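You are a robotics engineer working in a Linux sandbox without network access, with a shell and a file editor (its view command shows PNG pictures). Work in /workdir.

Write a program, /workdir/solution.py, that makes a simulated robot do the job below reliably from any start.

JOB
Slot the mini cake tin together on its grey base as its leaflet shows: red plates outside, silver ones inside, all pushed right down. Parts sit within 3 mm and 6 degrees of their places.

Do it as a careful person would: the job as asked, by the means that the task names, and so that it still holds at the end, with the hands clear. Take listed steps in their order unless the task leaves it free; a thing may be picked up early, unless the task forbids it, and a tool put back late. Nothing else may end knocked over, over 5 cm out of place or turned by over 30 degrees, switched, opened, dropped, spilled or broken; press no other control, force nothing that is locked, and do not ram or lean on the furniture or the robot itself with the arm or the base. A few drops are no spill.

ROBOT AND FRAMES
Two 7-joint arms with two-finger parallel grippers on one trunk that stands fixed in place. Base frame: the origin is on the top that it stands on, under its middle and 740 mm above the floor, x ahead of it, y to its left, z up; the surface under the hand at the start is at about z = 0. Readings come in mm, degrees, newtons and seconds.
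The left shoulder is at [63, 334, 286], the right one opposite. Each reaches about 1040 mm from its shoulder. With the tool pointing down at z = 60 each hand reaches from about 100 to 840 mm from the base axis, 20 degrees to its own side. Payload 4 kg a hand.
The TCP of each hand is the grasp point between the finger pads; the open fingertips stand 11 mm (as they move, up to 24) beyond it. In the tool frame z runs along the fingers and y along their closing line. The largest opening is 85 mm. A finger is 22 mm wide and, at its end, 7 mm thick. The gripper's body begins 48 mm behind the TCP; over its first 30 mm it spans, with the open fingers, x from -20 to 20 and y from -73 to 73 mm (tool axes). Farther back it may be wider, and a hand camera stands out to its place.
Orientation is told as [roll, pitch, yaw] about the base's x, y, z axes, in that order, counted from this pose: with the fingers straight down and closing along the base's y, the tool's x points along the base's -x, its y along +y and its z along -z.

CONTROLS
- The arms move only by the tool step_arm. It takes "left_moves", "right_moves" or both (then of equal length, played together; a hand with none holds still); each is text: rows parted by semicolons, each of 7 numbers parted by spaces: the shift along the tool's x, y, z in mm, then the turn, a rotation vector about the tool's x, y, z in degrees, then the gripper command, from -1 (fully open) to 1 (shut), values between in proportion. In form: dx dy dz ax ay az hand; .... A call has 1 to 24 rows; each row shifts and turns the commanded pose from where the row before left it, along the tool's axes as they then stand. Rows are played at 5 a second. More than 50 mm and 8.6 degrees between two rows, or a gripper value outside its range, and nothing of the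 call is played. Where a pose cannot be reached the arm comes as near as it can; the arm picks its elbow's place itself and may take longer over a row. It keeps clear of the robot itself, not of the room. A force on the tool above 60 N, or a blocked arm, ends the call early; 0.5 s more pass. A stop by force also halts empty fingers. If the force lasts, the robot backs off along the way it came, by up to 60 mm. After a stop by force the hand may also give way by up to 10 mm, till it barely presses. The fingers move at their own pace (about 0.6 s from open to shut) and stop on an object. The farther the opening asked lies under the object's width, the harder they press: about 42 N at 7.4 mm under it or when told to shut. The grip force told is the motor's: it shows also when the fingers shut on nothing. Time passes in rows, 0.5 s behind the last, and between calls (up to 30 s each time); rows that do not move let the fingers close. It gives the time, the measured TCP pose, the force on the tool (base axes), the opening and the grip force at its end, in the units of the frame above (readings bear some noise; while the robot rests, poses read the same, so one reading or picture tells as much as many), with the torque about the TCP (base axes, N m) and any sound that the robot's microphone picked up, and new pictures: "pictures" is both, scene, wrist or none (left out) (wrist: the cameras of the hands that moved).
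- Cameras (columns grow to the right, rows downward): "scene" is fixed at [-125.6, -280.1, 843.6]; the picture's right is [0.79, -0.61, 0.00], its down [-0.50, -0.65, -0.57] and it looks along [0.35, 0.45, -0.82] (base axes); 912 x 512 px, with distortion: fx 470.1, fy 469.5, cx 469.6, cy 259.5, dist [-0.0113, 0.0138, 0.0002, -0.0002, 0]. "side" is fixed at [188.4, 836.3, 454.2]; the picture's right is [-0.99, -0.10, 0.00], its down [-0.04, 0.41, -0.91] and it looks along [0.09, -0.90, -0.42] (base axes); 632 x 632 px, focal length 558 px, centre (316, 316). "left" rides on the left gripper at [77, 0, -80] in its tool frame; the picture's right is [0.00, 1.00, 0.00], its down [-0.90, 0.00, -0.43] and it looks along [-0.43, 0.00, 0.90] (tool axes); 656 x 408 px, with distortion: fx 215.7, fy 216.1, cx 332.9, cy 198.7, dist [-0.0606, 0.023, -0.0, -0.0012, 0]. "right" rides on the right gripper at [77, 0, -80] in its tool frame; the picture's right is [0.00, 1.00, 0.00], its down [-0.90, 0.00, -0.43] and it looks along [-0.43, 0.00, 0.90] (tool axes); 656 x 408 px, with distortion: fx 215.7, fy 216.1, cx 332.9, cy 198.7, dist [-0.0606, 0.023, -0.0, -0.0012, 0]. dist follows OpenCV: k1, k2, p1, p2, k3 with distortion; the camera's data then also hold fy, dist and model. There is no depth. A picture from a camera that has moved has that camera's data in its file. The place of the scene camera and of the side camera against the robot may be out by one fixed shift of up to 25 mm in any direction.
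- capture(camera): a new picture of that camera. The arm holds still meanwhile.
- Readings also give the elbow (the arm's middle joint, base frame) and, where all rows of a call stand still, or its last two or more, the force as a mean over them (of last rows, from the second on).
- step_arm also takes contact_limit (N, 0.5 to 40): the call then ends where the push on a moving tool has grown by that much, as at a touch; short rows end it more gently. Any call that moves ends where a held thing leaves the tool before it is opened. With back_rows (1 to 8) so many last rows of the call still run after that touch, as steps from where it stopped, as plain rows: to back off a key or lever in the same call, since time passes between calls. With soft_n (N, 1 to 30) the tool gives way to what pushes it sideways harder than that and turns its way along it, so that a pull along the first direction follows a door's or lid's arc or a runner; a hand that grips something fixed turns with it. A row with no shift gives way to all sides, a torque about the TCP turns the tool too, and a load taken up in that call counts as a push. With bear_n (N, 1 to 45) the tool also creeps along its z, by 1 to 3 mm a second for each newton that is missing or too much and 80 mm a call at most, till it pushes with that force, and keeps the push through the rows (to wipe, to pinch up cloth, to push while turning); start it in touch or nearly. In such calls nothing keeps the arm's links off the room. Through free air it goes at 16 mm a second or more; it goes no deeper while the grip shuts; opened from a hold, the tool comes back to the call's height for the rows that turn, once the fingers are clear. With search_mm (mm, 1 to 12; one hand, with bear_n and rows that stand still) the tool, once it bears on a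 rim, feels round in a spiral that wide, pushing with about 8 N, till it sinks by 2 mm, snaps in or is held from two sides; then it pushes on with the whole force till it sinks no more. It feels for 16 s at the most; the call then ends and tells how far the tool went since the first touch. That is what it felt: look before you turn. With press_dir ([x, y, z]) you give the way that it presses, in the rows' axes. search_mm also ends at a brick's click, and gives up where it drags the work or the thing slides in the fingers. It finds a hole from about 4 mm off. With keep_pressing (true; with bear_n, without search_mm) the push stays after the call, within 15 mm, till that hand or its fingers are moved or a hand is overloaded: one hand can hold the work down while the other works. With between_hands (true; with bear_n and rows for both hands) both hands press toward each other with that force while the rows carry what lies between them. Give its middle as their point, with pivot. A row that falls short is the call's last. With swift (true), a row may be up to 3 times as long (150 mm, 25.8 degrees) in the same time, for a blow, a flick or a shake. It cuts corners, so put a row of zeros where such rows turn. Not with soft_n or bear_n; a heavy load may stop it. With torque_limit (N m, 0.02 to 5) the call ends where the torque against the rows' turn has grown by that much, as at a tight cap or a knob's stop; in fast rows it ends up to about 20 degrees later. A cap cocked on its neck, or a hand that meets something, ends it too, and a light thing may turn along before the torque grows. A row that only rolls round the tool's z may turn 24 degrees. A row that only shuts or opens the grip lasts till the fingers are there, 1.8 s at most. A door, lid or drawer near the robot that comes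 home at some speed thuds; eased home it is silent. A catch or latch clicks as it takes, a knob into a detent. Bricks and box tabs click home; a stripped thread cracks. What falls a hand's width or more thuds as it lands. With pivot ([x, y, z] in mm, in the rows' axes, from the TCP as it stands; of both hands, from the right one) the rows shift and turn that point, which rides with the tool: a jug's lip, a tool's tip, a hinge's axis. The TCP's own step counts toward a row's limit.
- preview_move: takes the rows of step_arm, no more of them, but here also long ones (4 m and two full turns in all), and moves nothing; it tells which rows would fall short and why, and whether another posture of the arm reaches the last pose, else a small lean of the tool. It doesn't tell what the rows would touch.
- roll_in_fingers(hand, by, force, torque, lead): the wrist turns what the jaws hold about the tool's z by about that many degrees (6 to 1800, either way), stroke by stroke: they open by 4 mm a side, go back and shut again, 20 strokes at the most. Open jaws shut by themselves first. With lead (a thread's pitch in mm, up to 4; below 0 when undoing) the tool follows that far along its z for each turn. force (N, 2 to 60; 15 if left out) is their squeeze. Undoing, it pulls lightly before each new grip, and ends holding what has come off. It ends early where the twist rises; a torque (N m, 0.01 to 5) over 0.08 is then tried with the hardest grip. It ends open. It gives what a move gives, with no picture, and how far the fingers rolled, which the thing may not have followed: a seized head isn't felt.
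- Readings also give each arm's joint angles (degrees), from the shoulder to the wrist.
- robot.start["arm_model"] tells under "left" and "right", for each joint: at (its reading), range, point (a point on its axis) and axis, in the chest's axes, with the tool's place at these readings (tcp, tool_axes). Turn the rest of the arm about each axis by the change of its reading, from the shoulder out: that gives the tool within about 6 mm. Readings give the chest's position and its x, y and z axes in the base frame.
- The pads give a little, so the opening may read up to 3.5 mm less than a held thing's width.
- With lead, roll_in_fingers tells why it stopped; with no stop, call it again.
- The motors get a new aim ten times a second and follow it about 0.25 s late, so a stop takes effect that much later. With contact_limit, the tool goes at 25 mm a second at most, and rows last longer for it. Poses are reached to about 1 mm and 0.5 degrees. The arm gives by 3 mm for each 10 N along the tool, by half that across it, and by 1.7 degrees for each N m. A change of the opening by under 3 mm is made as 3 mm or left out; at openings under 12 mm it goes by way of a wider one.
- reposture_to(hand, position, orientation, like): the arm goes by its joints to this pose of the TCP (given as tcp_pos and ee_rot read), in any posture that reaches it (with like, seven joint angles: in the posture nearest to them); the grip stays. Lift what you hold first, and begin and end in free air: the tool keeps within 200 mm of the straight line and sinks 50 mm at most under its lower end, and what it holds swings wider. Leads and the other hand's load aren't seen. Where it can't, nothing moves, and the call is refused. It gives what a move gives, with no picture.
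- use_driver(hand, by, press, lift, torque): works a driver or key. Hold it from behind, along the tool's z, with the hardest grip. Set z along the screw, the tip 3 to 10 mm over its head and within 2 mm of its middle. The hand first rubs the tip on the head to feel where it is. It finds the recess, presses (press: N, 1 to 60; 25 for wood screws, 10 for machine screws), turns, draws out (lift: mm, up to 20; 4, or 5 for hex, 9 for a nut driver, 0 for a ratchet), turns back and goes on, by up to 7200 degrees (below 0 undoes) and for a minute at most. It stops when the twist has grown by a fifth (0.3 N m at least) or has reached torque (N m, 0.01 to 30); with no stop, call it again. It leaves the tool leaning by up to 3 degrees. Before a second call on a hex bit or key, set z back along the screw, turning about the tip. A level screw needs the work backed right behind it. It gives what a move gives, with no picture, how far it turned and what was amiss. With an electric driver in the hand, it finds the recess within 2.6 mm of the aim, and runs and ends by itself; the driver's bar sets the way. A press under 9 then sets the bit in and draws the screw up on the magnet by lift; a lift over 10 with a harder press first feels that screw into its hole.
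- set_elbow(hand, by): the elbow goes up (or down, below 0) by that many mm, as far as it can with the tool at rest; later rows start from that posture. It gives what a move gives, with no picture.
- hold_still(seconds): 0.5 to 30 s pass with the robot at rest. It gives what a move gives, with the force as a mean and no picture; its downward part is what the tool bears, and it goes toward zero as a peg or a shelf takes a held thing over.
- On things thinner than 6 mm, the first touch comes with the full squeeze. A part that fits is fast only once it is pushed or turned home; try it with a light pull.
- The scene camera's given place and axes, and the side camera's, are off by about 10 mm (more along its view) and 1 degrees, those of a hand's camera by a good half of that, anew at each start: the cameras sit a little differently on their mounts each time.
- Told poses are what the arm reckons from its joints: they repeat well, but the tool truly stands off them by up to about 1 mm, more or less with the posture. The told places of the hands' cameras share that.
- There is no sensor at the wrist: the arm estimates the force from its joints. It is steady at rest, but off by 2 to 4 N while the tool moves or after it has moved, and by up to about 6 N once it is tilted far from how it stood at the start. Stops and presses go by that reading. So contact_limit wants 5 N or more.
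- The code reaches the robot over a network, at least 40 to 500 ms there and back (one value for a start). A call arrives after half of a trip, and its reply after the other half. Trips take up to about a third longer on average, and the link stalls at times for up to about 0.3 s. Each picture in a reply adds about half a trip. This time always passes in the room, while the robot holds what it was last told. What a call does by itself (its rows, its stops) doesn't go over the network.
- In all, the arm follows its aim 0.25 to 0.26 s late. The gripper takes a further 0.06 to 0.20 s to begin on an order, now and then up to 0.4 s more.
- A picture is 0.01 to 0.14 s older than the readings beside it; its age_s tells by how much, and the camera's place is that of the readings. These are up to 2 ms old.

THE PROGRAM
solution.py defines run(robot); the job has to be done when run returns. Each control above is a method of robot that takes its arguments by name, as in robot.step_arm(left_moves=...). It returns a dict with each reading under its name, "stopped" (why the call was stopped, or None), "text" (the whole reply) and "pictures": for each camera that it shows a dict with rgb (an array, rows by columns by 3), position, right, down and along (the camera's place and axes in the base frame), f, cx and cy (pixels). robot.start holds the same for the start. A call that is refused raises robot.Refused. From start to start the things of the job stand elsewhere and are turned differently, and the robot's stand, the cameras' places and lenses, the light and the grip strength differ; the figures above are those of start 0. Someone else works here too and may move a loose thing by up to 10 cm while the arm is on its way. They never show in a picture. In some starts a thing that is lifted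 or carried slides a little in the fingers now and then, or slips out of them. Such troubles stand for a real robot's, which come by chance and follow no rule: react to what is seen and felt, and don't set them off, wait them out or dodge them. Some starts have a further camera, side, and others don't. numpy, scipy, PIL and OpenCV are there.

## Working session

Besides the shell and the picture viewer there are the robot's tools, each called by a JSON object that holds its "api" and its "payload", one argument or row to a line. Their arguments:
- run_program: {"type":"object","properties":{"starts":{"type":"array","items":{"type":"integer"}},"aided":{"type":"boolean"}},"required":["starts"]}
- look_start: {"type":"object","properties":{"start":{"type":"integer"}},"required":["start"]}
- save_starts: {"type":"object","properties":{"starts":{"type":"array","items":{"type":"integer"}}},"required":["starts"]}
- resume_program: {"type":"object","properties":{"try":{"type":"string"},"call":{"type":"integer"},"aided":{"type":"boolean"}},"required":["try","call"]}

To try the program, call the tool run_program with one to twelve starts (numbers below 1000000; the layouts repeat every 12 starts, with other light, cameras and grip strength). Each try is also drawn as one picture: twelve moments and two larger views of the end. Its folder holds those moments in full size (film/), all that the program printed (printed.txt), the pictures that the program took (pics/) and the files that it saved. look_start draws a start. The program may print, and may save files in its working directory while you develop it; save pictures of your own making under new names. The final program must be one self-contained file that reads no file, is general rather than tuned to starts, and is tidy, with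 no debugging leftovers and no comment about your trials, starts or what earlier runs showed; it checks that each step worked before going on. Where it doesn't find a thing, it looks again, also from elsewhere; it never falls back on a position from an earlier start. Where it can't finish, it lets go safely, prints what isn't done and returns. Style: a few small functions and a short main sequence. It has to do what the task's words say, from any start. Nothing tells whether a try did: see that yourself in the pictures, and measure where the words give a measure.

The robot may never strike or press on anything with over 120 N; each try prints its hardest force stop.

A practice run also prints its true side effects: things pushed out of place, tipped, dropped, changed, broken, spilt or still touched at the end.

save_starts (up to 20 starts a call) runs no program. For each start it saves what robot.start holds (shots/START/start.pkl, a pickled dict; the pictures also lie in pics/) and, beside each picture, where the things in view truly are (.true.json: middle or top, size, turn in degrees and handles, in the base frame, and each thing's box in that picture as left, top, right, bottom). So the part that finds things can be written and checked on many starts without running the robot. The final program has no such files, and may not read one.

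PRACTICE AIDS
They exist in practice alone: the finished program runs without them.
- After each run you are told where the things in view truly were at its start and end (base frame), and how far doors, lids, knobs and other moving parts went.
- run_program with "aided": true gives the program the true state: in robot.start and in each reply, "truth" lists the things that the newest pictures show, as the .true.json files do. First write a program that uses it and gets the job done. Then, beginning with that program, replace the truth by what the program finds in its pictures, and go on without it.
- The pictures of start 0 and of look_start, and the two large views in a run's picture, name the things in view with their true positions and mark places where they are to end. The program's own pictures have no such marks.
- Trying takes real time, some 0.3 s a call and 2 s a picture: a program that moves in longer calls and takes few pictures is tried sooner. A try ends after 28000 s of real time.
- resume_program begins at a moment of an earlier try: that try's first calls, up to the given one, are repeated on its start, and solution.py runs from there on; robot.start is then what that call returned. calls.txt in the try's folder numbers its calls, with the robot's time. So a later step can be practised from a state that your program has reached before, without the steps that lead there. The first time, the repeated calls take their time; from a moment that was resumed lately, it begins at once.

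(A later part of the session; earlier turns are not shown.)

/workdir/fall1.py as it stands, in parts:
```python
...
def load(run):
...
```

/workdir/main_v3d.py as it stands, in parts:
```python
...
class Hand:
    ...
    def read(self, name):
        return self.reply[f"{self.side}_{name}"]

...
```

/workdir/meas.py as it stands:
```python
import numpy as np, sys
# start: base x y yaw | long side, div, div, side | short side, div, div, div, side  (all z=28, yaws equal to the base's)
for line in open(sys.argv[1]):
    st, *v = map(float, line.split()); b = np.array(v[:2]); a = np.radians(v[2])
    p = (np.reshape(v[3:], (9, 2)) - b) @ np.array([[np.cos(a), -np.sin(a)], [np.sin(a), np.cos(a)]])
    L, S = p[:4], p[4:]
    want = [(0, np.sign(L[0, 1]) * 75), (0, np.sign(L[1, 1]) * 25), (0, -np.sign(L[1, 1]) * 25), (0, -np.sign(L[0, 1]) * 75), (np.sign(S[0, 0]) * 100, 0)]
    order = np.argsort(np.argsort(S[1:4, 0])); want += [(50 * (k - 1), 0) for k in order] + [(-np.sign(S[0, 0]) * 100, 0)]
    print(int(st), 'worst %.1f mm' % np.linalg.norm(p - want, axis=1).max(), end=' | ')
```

{"api": "run_program", "payload": {
  "starts": [4020,4021,4022,4023,4024,4025,4026,4027,4028,4029,4030,4031]
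}}

```text
start 4020: the program ran to its end; ended at 474 s after 242 calls; force stops 0; side effects: none; picture: runs/047_start4020/film.png
truly, at the start (base frame, mm): cake tin base middle [293.0, 81.0, 13.0], turned -13.0 degrees; long tin side middle [258.0, 324.0, 32.0], turned 20.0 degrees; long tin divider middle [246.0, 356.0, 32.0], turned 20.0 degrees; long tin divider middle [281.0, 260.0, 32.0], turned 20.0 degrees; long tin side middle [269.0, 292.0, 32.0], turned 20.0 degrees; short tin side middle [267.0, -188.0, 32.0], turned -24.0 degrees; short tin divider middle [239.0, -250.0, 32.0], turned -24.0 degrees; short tin divider middle [281.0, -157.0, 32.0], turned -24.0 degrees; short tin divider middle [253.0, -219.0, 32.0], turned -24.0 degrees; short tin side middle [295.0, -126.0, 32.0], turned -24.0 degrees; mini cake tin leaflet middle [602.0, 195.0, 133.0], turned -94.0 degrees; long plate rack middle [263.0, 308.0, 12.0], turned 20.0 degrees; pusher middle [320.0, -345.0, 42.0], turned -90.0 degrees; short plate rack middle [267.0, -188.0, 12.0], turned -24.0 degrees; pusher middle [321.0, -416.0, 42.0], turned -90.0 degrees; pusher block middle [320.0, -380.0, 16.0], turned -90.0 degrees
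truly, at the end (base frame, mm): cake tin base middle [293.0, 81.0, 13.0], turned -13.0 degrees; long tin side middle [310.0, 154.0, 28.0], turned -13.0 degrees; long tin divider middle [299.0, 105.0, 28.0], turned -13.0 degrees; long tin divider middle [288.0, 56.0, 28.0], turned -13.0 degrees; long tin side middle [277.0, 7.0, 28.0], turned -13.0 degrees; short tin side middle [196.0, 102.0, 28.0], turned 77.0 degrees; short tin divider middle [245.0, 91.0, 28.0], turned 77.0 degrees; short tin divider middle [293.0, 80.0, 28.0], turned 77.0 degrees; short tin divider middle [342.0, 69.0, 28.0], turned 77.0 degrees; short tin side middle [391.0, 58.0, 28.0], turned 77.0 degrees; pusher middle [320.0, -345.0, 42.0], turned -90.0 degrees; pusher middle [321.0, -416.0, 42.0], turned -90.0 degrees; pusher block middle [320.0, -380.0, 16.0], turned -90.0 degrees; push pop tube middle [230.0, -335.0, 33.0], turned -90.0 degrees; push pop tube middle [230.0, -420.0, 33.0], turned -90.0 degrees; long plate rack middle [263.0, 308.0, 12.0], turned 20.0 degrees
The tin is together.

start 4021: the program ran to its end; ended at 424 s after 218 calls; force stops 0; side effects: none; picture: runs/047_start4021/film.png
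truly, at the start (base frame, mm): cake tin base middle [290.0, 12.0, 13.0], turned -86.0 degrees; long tin side middle [290.0, 267.0, 32.0], turned -3.0 degrees; long tin divider middle [292.0, 301.0, 32.0], turned -3.0 degrees; long tin divider middle [286.0, 199.0, 32.0], turned -3.0 degrees; long tin side middle [288.0, 233.0, 32.0], turned -3.0 degrees; short tin side middle [236.0, -225.0, 32.0], turned -2.0 degrees; short tin divider middle [234.0, -293.0, 32.0], turned -2.0 degrees; short tin divider middle [238.0, -191.0, 32.0], turned -2.0 degrees; short tin divider middle [235.0, -259.0, 32.0], turned -2.0 degrees; short tin side middle [239.0, -157.0, 32.0], turned -2.0 degrees; mini cake tin leaflet middle [572.0, 101.0, 133.0], turned -96.0 degrees; long plate rack middle [289.0, 250.0, 12.0], turned -3.0 degrees; pusher middle [320.0, -395.0, 42.0], turned -90.0 degrees; short plate rack middle [236.0, -225.0, 12.0], turned -2.0 degrees; pusher middle [321.0, -466.0, 42.0], turned -90.0 degrees; push pop tube middle [230.0, -385.0, 33.0], turned -90.0 degrees
truly, at the end (base frame, mm): cake tin base middle [290.0, 12.0, 13.0], turned -86.0 degrees; long tin side middle [365.0, 18.0, 28.0], turned -86.0 degrees; long tin divider middle [265.0, 11.0, 28.0], turned -86.0 degrees; long tin divider middle [315.0, 14.0, 28.0], turned -86.0 degrees; long tin side middle [216.0, 8.0, 28.0], turned -86.0 degrees; short tin side middle [298.0, -87.0, 28.0], turned 4.0 degrees; short tin divider middle [294.0, -38.0, 28.0], turned 4.0 degrees; short tin divider middle [291.0, 13.0, 28.0], turned 4.0 degrees; short tin divider middle [287.0, 62.0, 28.0], turned 4.0 degrees; short tin side middle [283.0, 112.0, 28.0], turned 4.0 degrees; pusher middle [320.0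, -395.0, 42.0], turned -90.0 degrees; pusher middle [321.0, -466.0, 42.0], turned -90.0 degrees; push pop tube middle [230.0, -385.0, 33.0], turned -90.0 degrees; pusher block middle [320.0, -430.0, 16.0], turned -90.0 degrees; push pop tube middle [230.0, -470.0, 33.0], turned -90.0 degrees; long plate rack middle [289.0, 250.0, 12.0], turned -3.0 degrees
The tin is together.

start 4022: the program ran to its end; ended at 414 s after 218 calls; force stops 0; side effects: none; picture: runs/047_start4022/film.png
truly, at the start (base frame, mm): cake tin base middle [345.0, 74.0, 13.0], turned 75.0 degrees; long tin side middle [337.0, 326.0, 32.0], turned 0.0 degrees; long tin divider middle [337.0, 360.0, 32.0], turned 0.0 degrees; long tin divider middle [337.0, 258.0, 32.0], turned 0.0 degrees; long tin side middle [337.0, 292.0, 32.0], turned 0.0 degrees; short tin side middle [247.0, -193.0, 32.0], turned -5.0 degrees; short tin divider middle [241.0, -261.0, 32.0], turned -5.0 degrees; short tin divider middle [250.0, -159.0, 32.0], turned -5.0 degrees; short tin divider middle [244.0, -227.0, 32.0], turned -5.0 degrees; short tin side middle [253.0, -125.0, 32.0], turned -5.0 degrees; mini cake tin leaflet middle [602.0, 155.0, 133.0], turned -90.0 degrees; long plate rack middle [337.0, 309.0, 12.0], turned 0.0 degrees; pusher middle [320.0, -345.0, 42.0], turned -90.0 degrees; short plate rack middle [247.0, -193.0, 12.0], turned -5.0 degrees; pusher middle [321.0, -416.0, 42.0], turned -90.0 degrees; pusher block middle [320.0, -380.0, 16.0], turned -90.0 degrees
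truly, at the end (base frame, mm): cake tin base middle [345.0, 75.0, 13.0], turned 75.0 degrees; long tin side middle [273.0, 94.0, 28.0], turned -105.0 degrees; long tin divider middle [370.0, 69.0, 28.0], turned -105.0 degrees; long tin divider middle [322.0, 82.0, 28.0], turned -105.0 degrees; long tin side middle [418.0, 56.0, 28.0], turned -105.0 degrees; short tin side middle [372.0, 172.0, 28.0], turned -15.0 degrees; short tin divider middle [346.0, 75.0, 28.0], turned -15.0 degrees; short tin divider middle [358.0, 123.0, 28.0], turned -15.0 degrees; short tin divider middle [333.0, 27.0, 28.0], turned -15.0 degrees; short tin side middle [320.0, -22.0, 28.0], turned -15.0 degrees; pusher middle [320.0, -345.0, 42.0], turned -90.0 degrees; pusher middle [321.0, -416.0, 42.0], turned -90.0 degrees; pusher block middle [320.0, -380.0, 16.0], turned -90.0 degrees; push pop tube middle [230.0, -335.0, 33.0], turned -90.0 degrees; push pop tube middle [230.0, -420.0, 33.0], turned -90.0 degrees; long plate rack middle [337.0, 309.0, 12.0], turned 0.0 degrees
The tin is together.

start 4023: the program ran to its end; ended at 445 s after 218 calls; force stops 0; side effects: none; picture: runs/047_start4023/film.png
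truly, at the start (base frame, mm): cake tin base middle [318.0, 40.0, 13.0], turned 177.0 degrees; long tin side middle [340.0, 271.0, 32.0], turned -4.0 degrees; long tin divider middle [343.0, 305.0, 32.0], turned -4.0 degrees; long tin divider middle [336.0, 203.0, 32.0], turned -4.0 degrees; long tin side middle [338.0, 237.0, 32.0], turned -4.0 degrees; short tin side middle [383.0, -189.0, 32.0], turned -8.0 degrees; short tin divider middle [373.0, -257.0, 32.0], turned -8.0 degrees; short tin divider middle [388.0, -156.0, 32.0], turned -8.0 degrees; short tin divider middle [378.0, -223.0, 32.0], turned -8.0 degrees; short tin side middle [393.0, -122.0, 32.0], turned -8.0 degrees; long plate rack middle [339.0, 254.0, 12.0], turned -4.0 degrees; short plate rack middle [383.0, -189.0, 12.0], turned -8.0 degrees; pusher middle [320.0, -345.0, 42.0], turned -90.0 degrees; mini cake tin leaflet middle [608.0, 30.0, 133.0], turned -89.0 degrees; pusher middle [321.0, -416.0, 42.0], turned -90.0 degrees; pusher block middle [320.0, -380.0, 16.0], turned -90.0 degrees
truly, at the end (base frame, mm): cake tin base middle [318.0, 40.0, 13.0], turned 177.0 degrees; long tin side middle [323.0, 115.0, 28.0], turned -3.0 degrees; long tin divider middle [317.0, 15.0, 28.0], turned -3.0 degrees; long tin divider middle [320.0, 65.0, 28.0], turned -3.0 degrees; long tin side middle [314.0, -35.0, 28.0], turned -3.0 degrees; short tin side middle [218.0, 46.0, 28.0], turned 87.0 degrees; short tin divider middle [318.0, 40.0, 28.0], turned 87.0 degrees; short tin divider middle [268.0, 43.0, 28.0], turned 87.0 degrees; short tin divider middle [368.0, 37.0, 28.0], turned 87.0 degrees; short tin side middle [418.0, 35.0, 28.0], turned 87.0 degrees; pusher middle [320.0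, -345.0, 42.0], turned -90.0 degrees; pusher middle [321.0, -416.0, 42.0], turned -90.0 degrees; pusher block middle [320.0, -380.0, 16.0], turned -90.0 degrees; push pop tube middle [230.0, -335.0, 33.0], turned -90.0 degrees; push pop tube middle [230.0, -420.0, 33.0], turned -90.0 degrees; long plate rack middle [339.0, 254.0, 12.0], turned -4.0 degrees
The tin is together.

start 4024: the program ran to its end; ended at 436 s after 218 calls; force stops 0; side effects: none; picture: runs/047_start4024/film.png
truly, at the start (base frame, mm): cake tin base middle [292.0, 91.0, 13.0], turned 154.0 degrees; long tin side middle [303.0, 375.0, 32.0], turned 4.0 degrees; long tin divider middle [301.0, 409.0, 32.0], turned 4.0 degrees; long tin divider middle [308.0, 307.0, 32.0], turned 4.0 degrees; long tin side middle [305.0, 341.0, 32.0], turned 4.0 degrees; short tin side middle [372.0, -152.0, 32.0], turned -6.0 degrees; short tin divider middle [365.0, -220.0, 32.0], turned -6.0 degrees; short tin divider middle [375.0, -118.0, 32.0], turned -6.0 degrees; short tin divider middle [369.0, -186.0, 32.0], turned -6.0 degrees; short tin side middle [378.0, -85.0, 32.0], turned -6.0 degrees; short plate rack middle [372.0, -152.0, 12.0], turned -6.0 degrees; mini cake tin leaflet middle [602.0, 64.0, 133.0], turned -91.0 degrees; pusher middle [320.0, -345.0, 42.0], turned -90.0 degrees; pusher block middle [320.0, -380.0, 16.0], turned -90.0 degrees; pusher middle [321.0, -416.0, 42.0], turned -90.0 degrees; push pop tube middle [230.0, -335.0, 33.0], turned -90.0 degrees
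truly, at the end (base frame, mm): cake tin base middle [292.0, 91.0, 13.0], turned 154.0 degrees; long tin side middle [326.0, 158.0, 28.0], turned -26.0 degrees; long tin divider middle [304.0, 113.0, 28.0], turned -26.0 degrees; long tin divider middle [282.0, 68.0, 28.0], turned -26.0 degrees; long tin side middle [259.0, 23.0, 28.0], turned -26.0 degrees; short tin side middle [203.0, 134.0, 28.0], turned 64.0 degrees; short tin divider middle [293.0, 90.0, 28.0], turned 64.0 degrees; short tin divider middle [248.0, 112.0, 28.0], turned 64.0 degrees; short tin divider middle [337.0, 68.0, 28.0], turned 64.0 degrees; short tin side middle [383.0, 46.0, 28.0], turned 64.0 degrees; pusher middle [320.0, -345.0, 42.0], turned -90.0 degrees; pusher middle [321.0, -416.0, 42.0], turned -90.0 degrees; pusher block middle [320.0, -380.0, 16.0], turned -90.0 degrees; push pop tube middle [230.0, -335.0, 33.0], turned -90.0 degrees; long plate rack middle [304.0, 358.0, 12.0], turned 4.0 degrees; push pop tube middle [230.0, -420.0, 33.0], turned -90.0 degrees
The tin is together.

start 4025: the program ran to its end; ended at 448 s after 218 calls; force stops 0; side effects: none; picture: runs/047_start4025/film.png
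truly, at the start (base frame, mm): cake tin base middle [252.0, 24.0, 13.0], turned -76.0 degrees; long tin side middle [253.0, 322.0, 32.0], turned 4.0 degrees; long tin divider middle [251.0, 356.0, 32.0], turned 4.0 degrees; long tin divider middle [257.0, 254.0, 32.0], turned 4.0 degrees; long tin side middle [255.0, 288.0, 32.0], turned 4.0 degrees; short tin side middle [316.0, -233.0, 32.0], turned 9.0 degrees; short tin divider middle [327.0, -300.0, 32.0], turned 9.0 degrees; short tin divider middle [311.0, -199.0, 32.0], turned 9.0 degrees; short tin divider middle [322.0, -266.0, 32.0], turned 9.0 degrees; short tin side middle [305.0, -166.0, 32.0], turned 9.0 degrees; mini cake tin leaflet middle [515.0, 54.0, 133.0], turned -88.0 degrees; short plate rack middle [316.0, -233.0, 12.0], turned 9.0 degrees; long plate rack middle [254.0, 305.0, 12.0], turned 4.0 degrees; pusher middle [270.0, -395.0, 42.0], turned -90.0 degrees; pusher middle [271.0, -466.0, 42.0], turned -90.0 degrees; pusher block middle [270.0, -430.0, 16.0], turned -90.0 degrees
truly, at the end (base frame, mm): cake tin base middle [252.0, 24.0, 13.0], turned -76.0 degrees; long tin side middle [325.0, 43.0, 28.0], turned -76.0 degrees; long tin divider middle [276.0, 31.0, 28.0], turned -76.0 degrees; long tin divider middle [228.0, 19.0, 28.0], turned -76.0 degrees; long tin side middle [179.0, 7.0, 28.0], turned -76.0 degrees; short tin side middle [229.0, 123.0, 28.0], turned 14.0 degrees; short tin divider middle [264.0, -24.0, 28.0], turned 13.0 degrees; short tin divider middle [252.0, 25.0, 28.0], turned 14.0 degrees; short tin divider middle [240.0, 73.0, 28.0], turned 14.0 degrees; short tin side middle [276.0, -72.0, 28.0], turned 14.0 degrees; pusher middle [270.0, -395.0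, 42.0], turned -90.0 degrees; pusher middle [271.0, -466.0, 42.0], turned -90.0 degrees; pusher block middle [270.0, -430.0, 16.0], turned -90.0 degrees; long plate rack middle [254.0, 306.0, 12.0], turned 4.0 degrees; push pop tube middle [180.0, -385.0, 33.0], turned -90.0 degrees; short plate rack middle [316.0, -230.0, 12.0], turned 10.0 degrees
The tin is together.

start 4026: the program ran to its end; ended at 438 s after 230 calls; force stops 0; side effects: none; picture: runs/047_start4026/film.png
truly, at the start (base frame, mm): cake tin base middle [302.0, 70.0, 13.0], turned -173.0 degrees; long tin side middle [347.0, 329.0, 32.0], turned -13.0 degrees; long tin divider middle [354.0, 362.0, 32.0], turned -13.0 degrees; long tin divider middle [331.0, 263.0, 32.0], turned -13.0 degrees; long tin side middle [339.0, 296.0, 32.0], turned -13.0 degrees; short tin side middle [381.0, -188.0, 32.0], turned -39.0 degrees; short tin divider middle [339.0, -241.0, 32.0], turned -39.0 degrees; short tin divider middle [403.0, -161.0, 32.0], turned -39.0 degrees; short tin divider middle [360.0, -214.0, 32.0], turned -39.0 degrees; short tin side middle [424.0, -135.0, 32.0], turned -39.0 degrees; mini cake tin leaflet middle [610.0, 97.0, 133.0], turned -89.0 degrees; short plate rack middle [381.0, -188.0, 12.0], turned -39.0 degrees; long plate rack middle [343.0, 313.0, 12.0], turned -13.0 degrees; pusher middle [320.0, -345.0, 42.0], turned -90.0 degrees; pusher block middle [320.0, -380.0, 16.0], turned -90.0 degrees; pusher middle [321.0, -416.0, 42.0], turned -90.0 degrees
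truly, at the end (base frame, mm): cake tin base middle [302.0, 70.0, 13.0], turned -173.0 degrees; long tin side middle [292.0, 145.0, 28.0], turned 7.0 degrees; long tin divider middle [304.0, 46.0, 28.0], turned 7.0 degrees; long tin divider middle [298.0, 95.0, 28.0], turned 7.0 degrees; long tin side middle [310.0, -4.0, 28.0], turned 7.0 degrees; short tin side middle [202.0, 59.0, 28.0], turned 97.0 degrees; short tin divider middle [251.0, 64.0, 28.0], turned 97.0 degrees; short tin divider middle [301.0, 71.0, 28.0], turned 97.0 degrees; short tin divider middle [350.0, 77.0, 28.0], turned 97.0 degrees; short tin side middle [400.0, 83.0, 28.0], turned 97.0 degrees; pusher middle [320.0, -345.0, 42.0], turned -90.0 degrees; pusher middle [321.0, -416.0, 42.0], turned -90.0 degrees; pusher block middle [320.0, -380.0, 16.0], turned -90.0 degrees; push pop tube middle [230.0, -335.0, 33.0], turned -90.0 degrees; push pop tube middle [230.0, -420.0, 33.0], turned -90.0 degrees; long plate rack middle [343.0, 313.0, 12.0], turned -13.0 degrees
The tin is together.

start 4027: the program ran to its end; ended at 439 s after 218 calls; force stops 0; side effects: none; picture: runs/047_start4027/film.png
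truly, at the start (base frame, mm): cake tin base middle [276.0, 76.0, 13.0], turned 27.0 degrees; long tin side middle [278.0, 376.0, 32.0], turned -2.0 degrees; long tin divider middle [279.0, 410.0, 32.0], turned -2.0 degrees; long tin divider middle [275.0, 308.0, 32.0], turned -2.0 degrees; long tin side middle [277.0, 342.0, 32.0], turned -2.0 degrees; short tin side middle [276.0, -179.0, 32.0], turned 15.0 degrees; short tin divider middle [293.0, -245.0, 32.0], turned 15.0 degrees; short tin divider middle [267.0, -147.0, 32.0], turned 15.0 degrees; short tin divider middle [284.0, -212.0, 32.0], turned 15.0 degrees; short tin side middle [258.0, -114.0, 32.0], turned 15.0 degrees; mini cake tin leaflet middle [590.0, 86.0, 133.0], turned -91.0 degrees; short plate rack middle [276.0, -179.0, 12.0], turned 15.0 degrees; pusher middle [320.0, -345.0, 42.0], turned -90.0 degrees; long plate rack middle [277.0, 359.0, 12.0], turned -2.0 degrees; pusher block middle [320.0, -380.0, 16.0], turned -90.0 degrees; push pop tube middle [230.0, -335.0, 33.0], turned -90.0 degrees
truly, at the end (base frame, mm): cake tin base middle [276.0, 77.0, 13.0], turned 27.0 degrees; long tin side middle [242.0, 144.0, 28.0], turned 27.0 degrees; long tin divider middle [265.0, 99.0, 28.0], turned 27.0 degrees; long tin divider middle [288.0, 55.0, 28.0], turned 27.0 degrees; long tin side middle [311.0, 10.0, 28.0], turned 27.0 degrees; short tin side middle [188.0, 32.0, 28.0], turned 117.0 degrees; short tin divider middle [232.0, 54.0, 28.0], turned 117.0 degrees; short tin divider middle [276.0, 77.0, 28.0], turned 117.0 degrees; short tin divider middle [321.0, 100.0, 28.0], turned 117.0 degrees; short tin side middle [366.0, 123.0, 28.0], turned 117.0 degrees; pusher middle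 [320.0, -345.0, 42.0], turned -90.0 degrees; pusher middle [321.0, -416.0, 42.0], turned -90.0 degrees; pusher block middle [320.0, -380.0, 16.0], turned -90.0 degrees; push pop tube middle [230.0, -335.0, 33.0], turned -90.0 degrees; push pop tube middle [230.0, -420.0, 33.0], turned -90.0 degrees; long plate rack middle [278.0, 360.0, 12.0], turned -3.0 degrees
The tin is together.

start 4028: the program ran to its end; ended at 458 s after 218 calls; force stops 0; side effects: none; picture: runs/047_start4028/film.png
truly, at the start (base frame, mm): cake tin base middle [317.0, 65.0, 13.0], turned -84.0 degrees; long tin side middle [292.0, 353.0, 32.0], turned 0.0 degrees; long tin divider middle [292.0, 387.0, 32.0], turned 0.0 degrees; long tin divider middle [293.0, 285.0, 32.0], turned 0.0 degrees; long tin side middle [293.0, 319.0, 32.0], turned 0.0 degrees; short tin side middle [379.0, -206.0, 32.0], turned 15.0 degrees; short tin divider middle [397.0, -271.0, 32.0], turned 15.0 degrees; short tin divider middle [370.0, -173.0, 32.0], turned 15.0 degrees; short tin divider middle [388.0, -238.0, 32.0], turned 15.0 degrees; short tin side middle [361.0, -140.0, 32.0], turned 15.0 degrees; mini cake tin leaflet middle [563.0, 157.0, 133.0], turned -89.0 degrees; long plate rack middle [293.0, 336.0, 12.0], turned 0.0 degrees; short plate rack middle [379.0, -206.0, 12.0], turned 15.0 degrees; pusher middle [320.0, -345.0, 42.0], turned -90.0 degrees; push pop tube middle [230.0, -335.0, 33.0], turned -90.0 degrees; pusher middle [321.0, -416.0, 42.0], turned -90.0 degrees
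truly, at the end (base frame, mm): cake tin base middle [317.0, 65.0, 13.0], turned -84.0 degrees; long tin side middle [392.0, 72.0, 28.0], turned -84.0 degrees; long tin divider middle [342.0, 67.0, 28.0], turned -84.0 degrees; long tin divider middle [292.0, 62.0, 28.0], turned -84.0 degrees; long tin side middle [243.0, 57.0, 28.0], turned -84.0 degrees; short tin side middle [307.0, 164.0, 28.0], turned 6.0 degrees; short tin divider middle [323.0, 15.0, 28.0], turned 6.0 degrees; short tin divider middle [317.0, 65.0, 28.0], turned 6.0 degrees; short tin divider middle [312.0, 114.0, 28.0], turned 6.0 degrees; short tin side middle [328.0, -35.0, 28.0], turned 6.0 degrees; pusher middle [320.0, -345.0, 42.0], turned -90.0 degrees; pusher middle [321.0, -416.0, 42.0], turned -90.0 degrees; pusher block middle [320.0, -380.0, 16.0], turned -90.0 degrees; push pop tube middle [230.0, -335.0, 33.0], turned -90.0 degrees; push pop tube middle [230.0, -420.0, 33.0], turned -90.0 degrees; long plate rack middle [293.0, 335.0, 12.0], turned 0.0 degrees
The tin is together.

start 4029: the program ran to its end; ended at 420 s after 218 calls; force stops 0; side effects: none; picture: runs/047_start4029/film.png
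truly, at the start (base frame, mm): cake tin base middle [303.0, 55.0, 13.0], turned -90.0 degrees; long tin side middle [329.0, 308.0, 32.0], turned -22.0 degrees; long tin divider middle [341.0, 339.0, 32.0], turned -22.0 degrees; long tin divider middle [303.0, 244.0, 32.0], turned -22.0 degrees; long tin side middle [316.0, 276.0, 32.0], turned -22.0 degrees; short tin side middle [226.0, -200.0, 32.0], turned 17.0 degrees; short tin divider middle [246.0, -265.0, 32.0], turned 17.0 degrees; short tin divider middle [215.0, -168.0, 32.0], turned 17.0 degrees; short tin divider middle [236.0, -233.0, 32.0], turned 17.0 degrees; short tin side middle [205.0, -135.0, 32.0], turned 17.0 degrees; mini cake tin leaflet middle [567.0, 40.0, 133.0], turned -90.0 degrees; short plate rack middle [226.0, -200.0, 12.0], turned 17.0 degrees; pusher middle [270.0, -395.0, 42.0], turned -90.0 degrees; long plate rack middle [322.0, 292.0, 12.0], turned -22.0 degrees; pusher middle [271.0, -466.0, 42.0], turned -90.0 degrees; pusher block middle [270.0, -430.0, 16.0], turned -90.0 degrees
truly, at the end (base frame, mm): cake tin base middle [303.0, 55.0, 13.0], turned -90.0 degrees; long tin side middle [378.0, 56.0, 28.0], turned -90.0 degrees; long tin divider middle [278.0, 56.0, 28.0], turned -90.0 degrees; long tin divider middle [328.0, 56.0, 28.0], turned -90.0 degrees; long tin side middle [228.0, 56.0, 28.0], turned -90.0 degrees; short tin side middle [303.0, 155.0, 28.0], turned 0.0 degrees; short tin divider middle [302.0, 55.0, 28.0], turned 0.0 degrees; short tin divider middle [302.0, 105.0, 28.0], turned 0.0 degrees; short tin divider middle [303.0, 6.0, 28.0], turned 0.0 degrees; short tin side middle [303.0, -45.0, 28.0], turned 0.0 degrees; pusher middle [270.0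, -395.0, 42.0], turned -90.0 degrees; pusher middle [271.0, -466.0, 42.0], turned -90.0 degrees; pusher block middle [270.0, -430.0, 16.0], turned -90.0 degrees; long plate rack middle [321.0, 290.0, 12.0], turned -22.0 degrees; push pop tube middle [180.0, -385.0, 33.0], turned -90.0 degrees; push pop tube middle [180.0, -470.0, 33.0], turned -90.0 degrees
The tin is together.

start 4030: the program ran to its end; ended at 428 s after 218 calls; force stops 0; side effects: none; picture: runs/047_start4030/film.png
truly, at the start (base frame, mm): cake tin base middle [295.0, 15.0, 13.0], turned -83.0 degrees; long tin side middle [234.0, 278.0, 32.0], turned -16.0 degrees; long tin divider middle [243.0, 311.0, 32.0], turned -16.0 degrees; long tin divider middle [215.0, 213.0, 32.0], turned -16.0 degrees; long tin side middle [225.0, 245.0, 32.0], turned -16.0 degrees; short tin side middle [345.0, -253.0, 32.0], turned -12.0 degrees; short tin divider middle [331.0, -319.0, 32.0], turned -12.0 degrees; short tin divider middle [352.0, -219.0, 32.0], turned -12.0 degrees; short tin divider middle [338.0, -286.0, 32.0], turned -12.0 degrees; short tin side middle [359.0, -186.0, 32.0], turned -12.0 degrees; mini cake tin leaflet middle [560.0, 64.0, 133.0], turned -88.0 degrees; short plate rack middle [345.0, -253.0, 12.0], turned -12.0 degrees; pusher middle [270.0, -395.0, 42.0], turned -90.0 degrees; pusher middle [271.0, -466.0, 42.0], turned -90.0 degrees; push pop leaflet middle [519.0, -630.0, 133.0], turned -90.0 degrees; pusher block middle [270.0, -430.0, 16.0], turned -90.0 degrees
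truly, at the end (base frame, mm): cake tin base middle [295.0, 15.0, 13.0], turned -83.0 degrees; long tin side middle [369.0, 25.0, 28.0], turned -83.0 degrees; long tin divider middle [319.0, 19.0, 28.0], turned -83.0 degrees; long tin divider middle [270.0, 13.0, 28.0], turned -83.0 degrees; long tin side middle [220.0, 7.0, 28.0], turned -83.0 degrees; short tin side middle [306.0, -83.0, 28.0], turned 7.0 degrees; short tin divider middle [300.0, -34.0, 28.0], turned 7.0 degrees; short tin divider middle [294.0, 15.0, 28.0], turned 7.0 degrees; short tin divider middle [289.0, 66.0, 28.0], turned 7.0 degrees; short tin side middle [283.0, 115.0, 28.0], turned 7.0 degrees; pusher middle [270.0, -395.0, 42.0], turned -90.0 degrees; pusher middle [271.0, -466.0, 42.0], turned -90.0 degrees; pusher block middle [270.0, -430.0, 16.0], turned -90.0 degrees; push pop tube middle [180.0, -385.0, 33.0], turned -90.0 degrees; short plate rack middle [345.0, -251.0, 12.0], turned -12.0 degrees; long plate rack middle [229.0, 262.0, 12.0], turned -16.0 degrees
The tin is together.

start 4031: the program ran to its end; ended at 405 s after 218 calls; force stops 0; side effects: none; picture: runs/047_start4031/film.png
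truly, at the start (base frame, mm): cake tin base middle [238.0, 25.0, 13.0], turned -83.0 degrees; long tin side middle [265.0, 297.0, 32.0], turned -21.0 degrees; long tin divider middle [278.0, 329.0, 32.0], turned -21.0 degrees; long tin divider middle [241.0, 234.0, 32.0], turned -21.0 degrees; long tin side middle [253.0, 265.0, 32.0], turned -21.0 degrees; short tin side middle [291.0, -230.0, 32.0], turned -14.0 degrees; short tin divider middle [274.0, -296.0, 32.0], turned -14.0 degrees; short tin divider middle [299.0, -197.0, 32.0], turned -14.0 degrees; short tin divider middle [282.0, -263.0, 32.0], turned -14.0 degrees; short tin side middle [307.0, -164.0, 32.0], turned -14.0 degrees; mini cake tin leaflet middle [516.0, -35.0, 133.0], turned -90.0 degrees; short plate rack middle [291.0, -230.0, 12.0], turned -14.0 degrees; pusher middle [270.0, -395.0, 42.0], turned -90.0 degrees; long plate rack middle [259.0, 281.0, 12.0], turned -21.0 degrees; pusher middle [271.0, -466.0, 42.0], turned -90.0 degrees; pusher block middle [270.0, -430.0, 16.0], turned -90.0 degrees
truly, at the end (base frame, mm): cake tin base middle [238.0, 25.0, 13.0], turned -83.0 degrees; long tin side middle [313.0, 35.0, 28.0], turned -83.0 degrees; long tin divider middle [214.0, 23.0, 28.0], turned -83.0 degrees; long tin divider middle [263.0, 29.0, 28.0], turned -83.0 degrees; long tin side middle [164.0, 17.0, 28.0], turned -83.0 degrees; short tin side middle [251.0, -73.0, 28.0], turned 7.0 degrees; short tin divider middle [238.0, 26.0, 28.0], turned 7.0 degrees; short tin divider middle [233.0, 76.0, 28.0], turned 7.0 degrees; short tin divider middle [244.0, -24.0, 28.0], turned 7.0 degrees; short tin side middle [226.0, 125.0, 28.0], turned 7.0 degrees; pusher middle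 [270.0, -395.0, 42.0], turned -90.0 degrees; pusher middle [271.0, -466.0, 42.0], turned -90.0 degrees; pusher block middle [270.0, -430.0, 16.0], turned -90.0 degrees; push pop tube middle [180.0, -385.0, 33.0], turned -90.0 degrees; long plate rack middle [259.0, 282.0, 12.0], turned -21.0 degrees; push pop tube middle [180.0, -470.0, 33.0], turned -90.0 degrees
The tin is together.
```

```bash
cd /workdir && cat > m2.txt <<'E'
4020 293 81 -13 310 154 299 105 288 56 277 7 196 102 245 91 293 80 342 69 391 58
4021 290 12 -86 365 18 265 11 315 14 216 8 298 -87 294 -38 291 13 287 62 283 112
4022 345 75 75 273 94 370 69 322 82 418 56 372 172 346 75 358 123 333 27 320 -22
4023 318 40 177 323 115 317 15 320 65 314 -35 218 46 318 40 268 43 368 37 418 35
4024 292 91 154 326 158 304 113 282 68 259 23 203 134 293 90 248 112 337 68 383 46
4025 252 24 -76 325 43 276 31 228 19 179 7 229 123 264 -24 252 25 240 73 276 -72
4026 302 70 -173 292 145 304 46 298 95 310 -4 202 59 251 64 301 71 350 77 400 83
4027 276 77 27 242 144 265 99 288 55 311 10 188 32 232 54 276 77 321 100 366 123
4028 317 65 -84 392 72 342 67 292 62 243 57 307 164 323 15 317 65 312 114 328 -35
4029 303 55 -90 378 56 278 56 328 56 228 56 303 155 302 55 302 105 303 6 303 -45
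4030 295 15 -83 369 25 319 19 270 13 220 7 306 -83 300 -34 294 15 289 66 283 115
4031 238 25 -83 313 35 214 23 263 29 164 17 251 -73 238 26 233 76 244 -24 226 125
E
python meas.py m2.txt; echo
python - <<'E'
import difflib
def seq(r): return ''.join(l.split()[-1][0] for l in open(f'/workdir/runs/{r}/calls.txt') if l[0].isdigit())
ref = seq('046_start300'); print(ref)
for r in '046_start303 046_start305 046_start307 046_start308 046_start310 047_start4020 047_start4026'.split():
    s = seq(r); print(r, [(j1, s[j1:j2]) for t,i1,i2,j1,j2 in difflib.SequenceMatcher(None, ref, s, autojunk=False).get_opcodes() if t!='equal'])
E
ls runs/046_start305/pics | grep png | tr '\n' ' '; cmp solution.py runs/047_start4031/solution.py && echo same
```

```text
4020 worst 1.6 mm | 4021 worst 1.5 mm | 4022 worst 1.3 mm | 4023 worst 1.1 mm | 4024 worst 1.6 mm | 4025 worst 2.3 mm | 4026 worst 1.9 mm | 4027 worst 1.2 mm | 4028 worst 0.9 mm | 4029 worst 1.0 mm | 4030 worst 1.7 mm | 4031 worst 1.8 mm | 
sssrsssrrcrcrcrcrcrcrcsssrrcrcrcrcrcrcrcsssrrcrcssssscssssssssrcrcssssscssssssssrcrcssssscssssssssrcrcssssscssssssssrcsssrrcrcssssscssssssssrcrcssssscssssssssrcrcssssscssssssssrcrcssssscssssssssrcrcssssscssssssssrcsssr
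046_start303 [(71, 'srcrcrcsssss'), (110, 'rcrcssssssrc')]
046_start305 [(149, 'srcrcrcsssss')]
046_start307 [(44, 'rcrcssssssrc')]
046_start308 [(44, 'rcrcssssssrc'), (134, 'rcrcssssssrc')]
046_start310 [(203, 'srcrcrcsssss')]
047_start4020 [(44, 'rcrcssssssrc'), (197, 'srcrcrcsssss')]
047_start4026 [(185, 'srcrcrcsssss')]
000_left.png 000_right.png 000_scene.png 000_side.png 012_left.png 014_left.png 017_left.png 020_left.png 023_left.png 025_left.png 028_left.png 036_right.png 038_right.png 041_right.png 043_right.png 046_right.png 048_right.png 051_right.png 059_left.png 061_left.png 068_left.png 080_left.png 083_left.png 090_left.png 101_left.png 104_left.png 111_left.png 122_left.png 124_left.png 131_left.png 142_left.png 150_right.png 152_right.png 158_right.png 169_right.png 172_right.png 180_right.png 182_right.png 185_right.png 191_right.png 202_right.png 204_right.png 211_right.png 222_right.png 224_right.png 230_right.png 241_right.png 243_right.png 250_right.png 260_right.png same
```

```bash
cd /workdir && python - <<'E'
import glob, cv2, numpy as np, os
# the rack as seen on the second look after each interruption
ev = [('046_start303',71),('046_start303',110),('046_start305',149),('046_start307',44),('046_start308',44),('046_start308',134),('046_start310',203),('047_start4020',44),('047_start4020',197),('047_start4026',185)]
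tiles=[]
for r,j in ev:
    lines=[l.split() for l in open(f'runs/{r}/calls.txt') if l[0].isdigit()]
    s=''.join(l[-1][0] for l in lines)
    k=s.index('rcrcrc', j)          # seat look, rack look, approach
    n=s[:k+4].count('c')-1
    pics=sorted(p for p in glob.glob(f'runs/{r}/pics/*.png') if not os.path.basename(p).startswith('000'))
    print(r, s[k-9:k+6], os.path.basename(pics[n]))
    im=cv2.resize(cv2.imread(pics[n])[:290,100:556],None,fx=.85,fy=.85); cv2.putText(im,r[9:],(4,18),0,.6,(0,255,255),2); tiles.append(im)
cv2.imwrite('tmp.png',np.vstack([np.hstack(tiles[:5]),np.hstack(tiles[5:])]))
E
```

```text
046_start303 crcssssssrcrcrc 094_left.png
046_start303 crcssssssrcrcrc 149_left.png
046_start305 crcssssssrcrcrc 182_right.png
046_start307 crcssssssrcrcrc 074_left.png
046_start308 crcssssssrcrcrc 073_left.png
046_start308 crcssssssrcrcrc 177_right.png
046_start310 crcssssssrcrcrc 245_right.png
047_start4020 crcssssssrcrcrc 074_left.png
047_start4020 crcssssssrcrcrc 236_right.png
047_start4026 crcssssssrcrcrc 224_right.png
```

View /workdir/tmp.png

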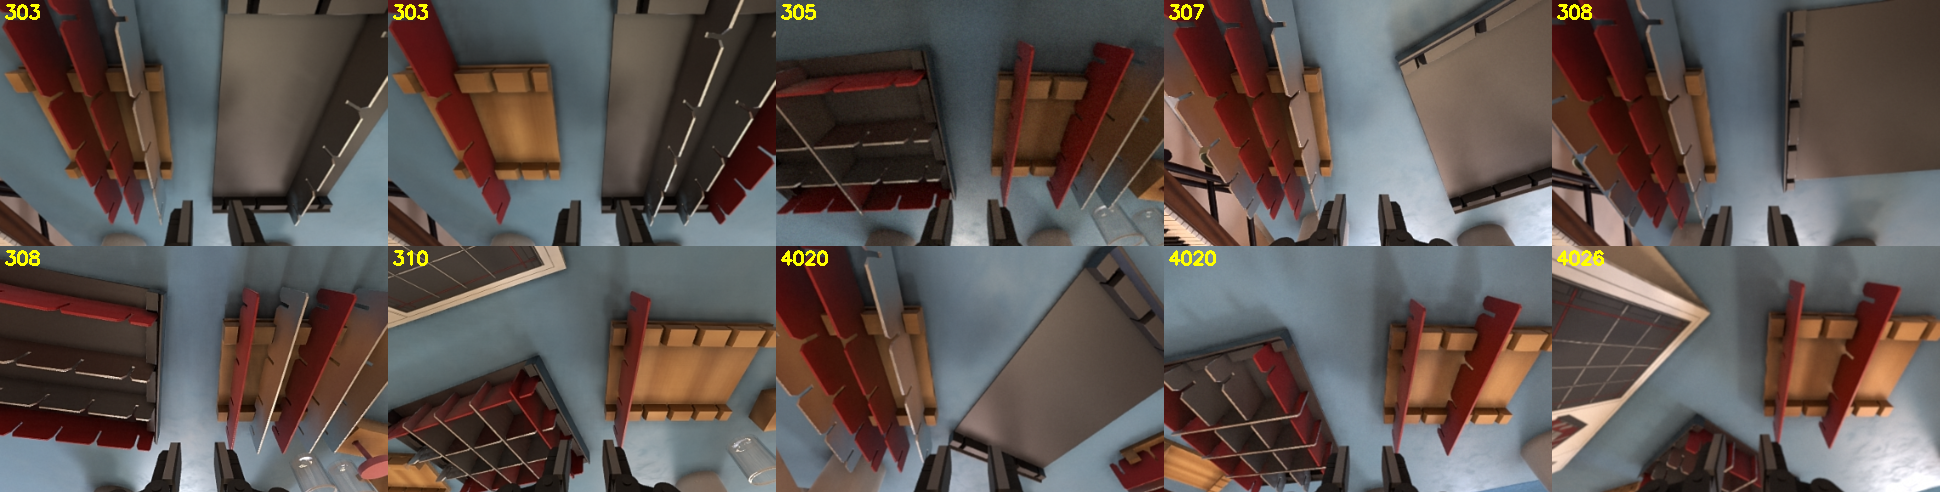

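```bash
cd /workdir && python - <<'E'
import numpy as np
ev = [('046_start303',71),('046_start303',110),('046_start305',149),('046_start307',44),('046_start308',44),('046_start308',134),('046_start310',203),('047_start4020',44),('047_start4020',197),('047_start4026',185)]
for r,j in ev:
    lines=[l.split() for l in open(f'runs/{r}/calls.txt') if l[0].isdigit()]
    s=''.join(l[-1][0] for l in lines); t=np.array([float(l[1]) for l in lines]); k=s.index('rcrcrc', j)
    print(r[9:], 'lost:', np.diff(t[k-7:k]).round(1), ' retry:', np.diff(t[k+5:k+10]).round(1))
E
cmp main.py solution.py && echo final
```

```text
303 lost: [2.  2.3 1.5 1.5 1.4 1.1]  retry: [2.  2.3 1.3 2.1]
303 lost: [1.8 2.3 1.1 1.6 1.1 1.1]  retry: [1.9 2.3 1.3 2.1]
305 lost: [2.1 2.2 1.2 1.4 1.  1. ]  retry: [2.1 2.1 1.2 2. ]
307 lost: [2.1 2.3 1.5 1.4 1.1 1.1]  retry: [2.2 2.2 1.3 2.1]
308 lost: [2.2 2.2 1.3 1.4 1.3 1.1]  retry: [2.  2.2 1.4 2.1]
308 lost: [2.3 2.3 1.2 1.5 1.1 1.1]  retry: [2.4 2.3 1.2 2.1]
310 lost: [2.4 2.5 1.5 1.9 1.5 1.3]  retry: [2.4 2.5 1.5 2.4]
4020 lost: [2.1 2.3 1.2 1.7 1.5 1.1]  retry: [2.4 2.3 1.1 2. ]
4020 lost: [2.3 2.2 1.3 1.5 1.1 1. ]  retry: [2.3 2.3 1.2 2.1]
4026 lost: [2.1 2.2 1.1 1.4 1.2 0.9]  retry: [2.  2.2 1.2 1.9]
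final
```

```bash
cd /workdir && ls runs | cut -c1-3 | sort | uniq -c | head -16 | tr '\n' ' '; echo; for r in runs/00[0-9]_* runs/01[0-5]_*; do python - "$r" <<'E'
import sys,glob,pickle,os
r=sys.argv[1]; a='?'
if os.path.exists(r+'/ex.pkl'):
    try:
        P=pickle.load(open(r+'/ex.pkl','rb')); a='aided' if any(p.get('truth') for p in P) else 'unaided'
    except Exception as e: a='?'
t=open(r+'/printed.txt').read() if os.path.exists(r+'/printed.txt') else ''
if a!='aided': print(r[5:],a,'|',t.strip().split('\n')[0][:70])
E
done
```

```text
      1 002       1 003       1 004       6 005       4 006       8 007       1 008       4 009       4 010       8 011       4 012       1 013       1 014      12 015      12 016       1 017 
002_start0 ? | [{'name': 'cake tin base', 'centre': [293.0, 81.0, 13.0], 'size': [252
003_start0 unaided | {'stopped': None, 'text': 'left hand would fall short: row 2 (row 2: j
011_start103 unaided | The tin is together.
011_start104 unaided | The tin is together.
011_start105 unaided | The tin is together.
011_start106 unaided | Stopped: the rack of long plates does not show in one place.
011_start107 unaided | Stopped: the rack of long plates does not show in one place.
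011_start121 unaided | The tin is together.
011_start122 unaided | The tin is together.
011_start123 unaided | The tin is together.
013_start4 unaided | Stopped: a plate does not go into the base.
015_start204 unaided | The tin is together.
015_start205 unaided | The tin is together.
015_start206 unaided | The tin is together.
015_start207 unaided | The tin is together.
015_start208 unaided | The tin is together.
015_start209 unaided | The tin is together.
015_start210 unaided | The tin is together.
015_start211 unaided | The tin is together.
015_start212 unaided | The tin is together.
015_start213 unaided | The tin is together.
015_start214 unaided | Stopped: 1 plates are seen in the rack of long plates instead of 2.
015_start215 unaided | The tin is together.
```

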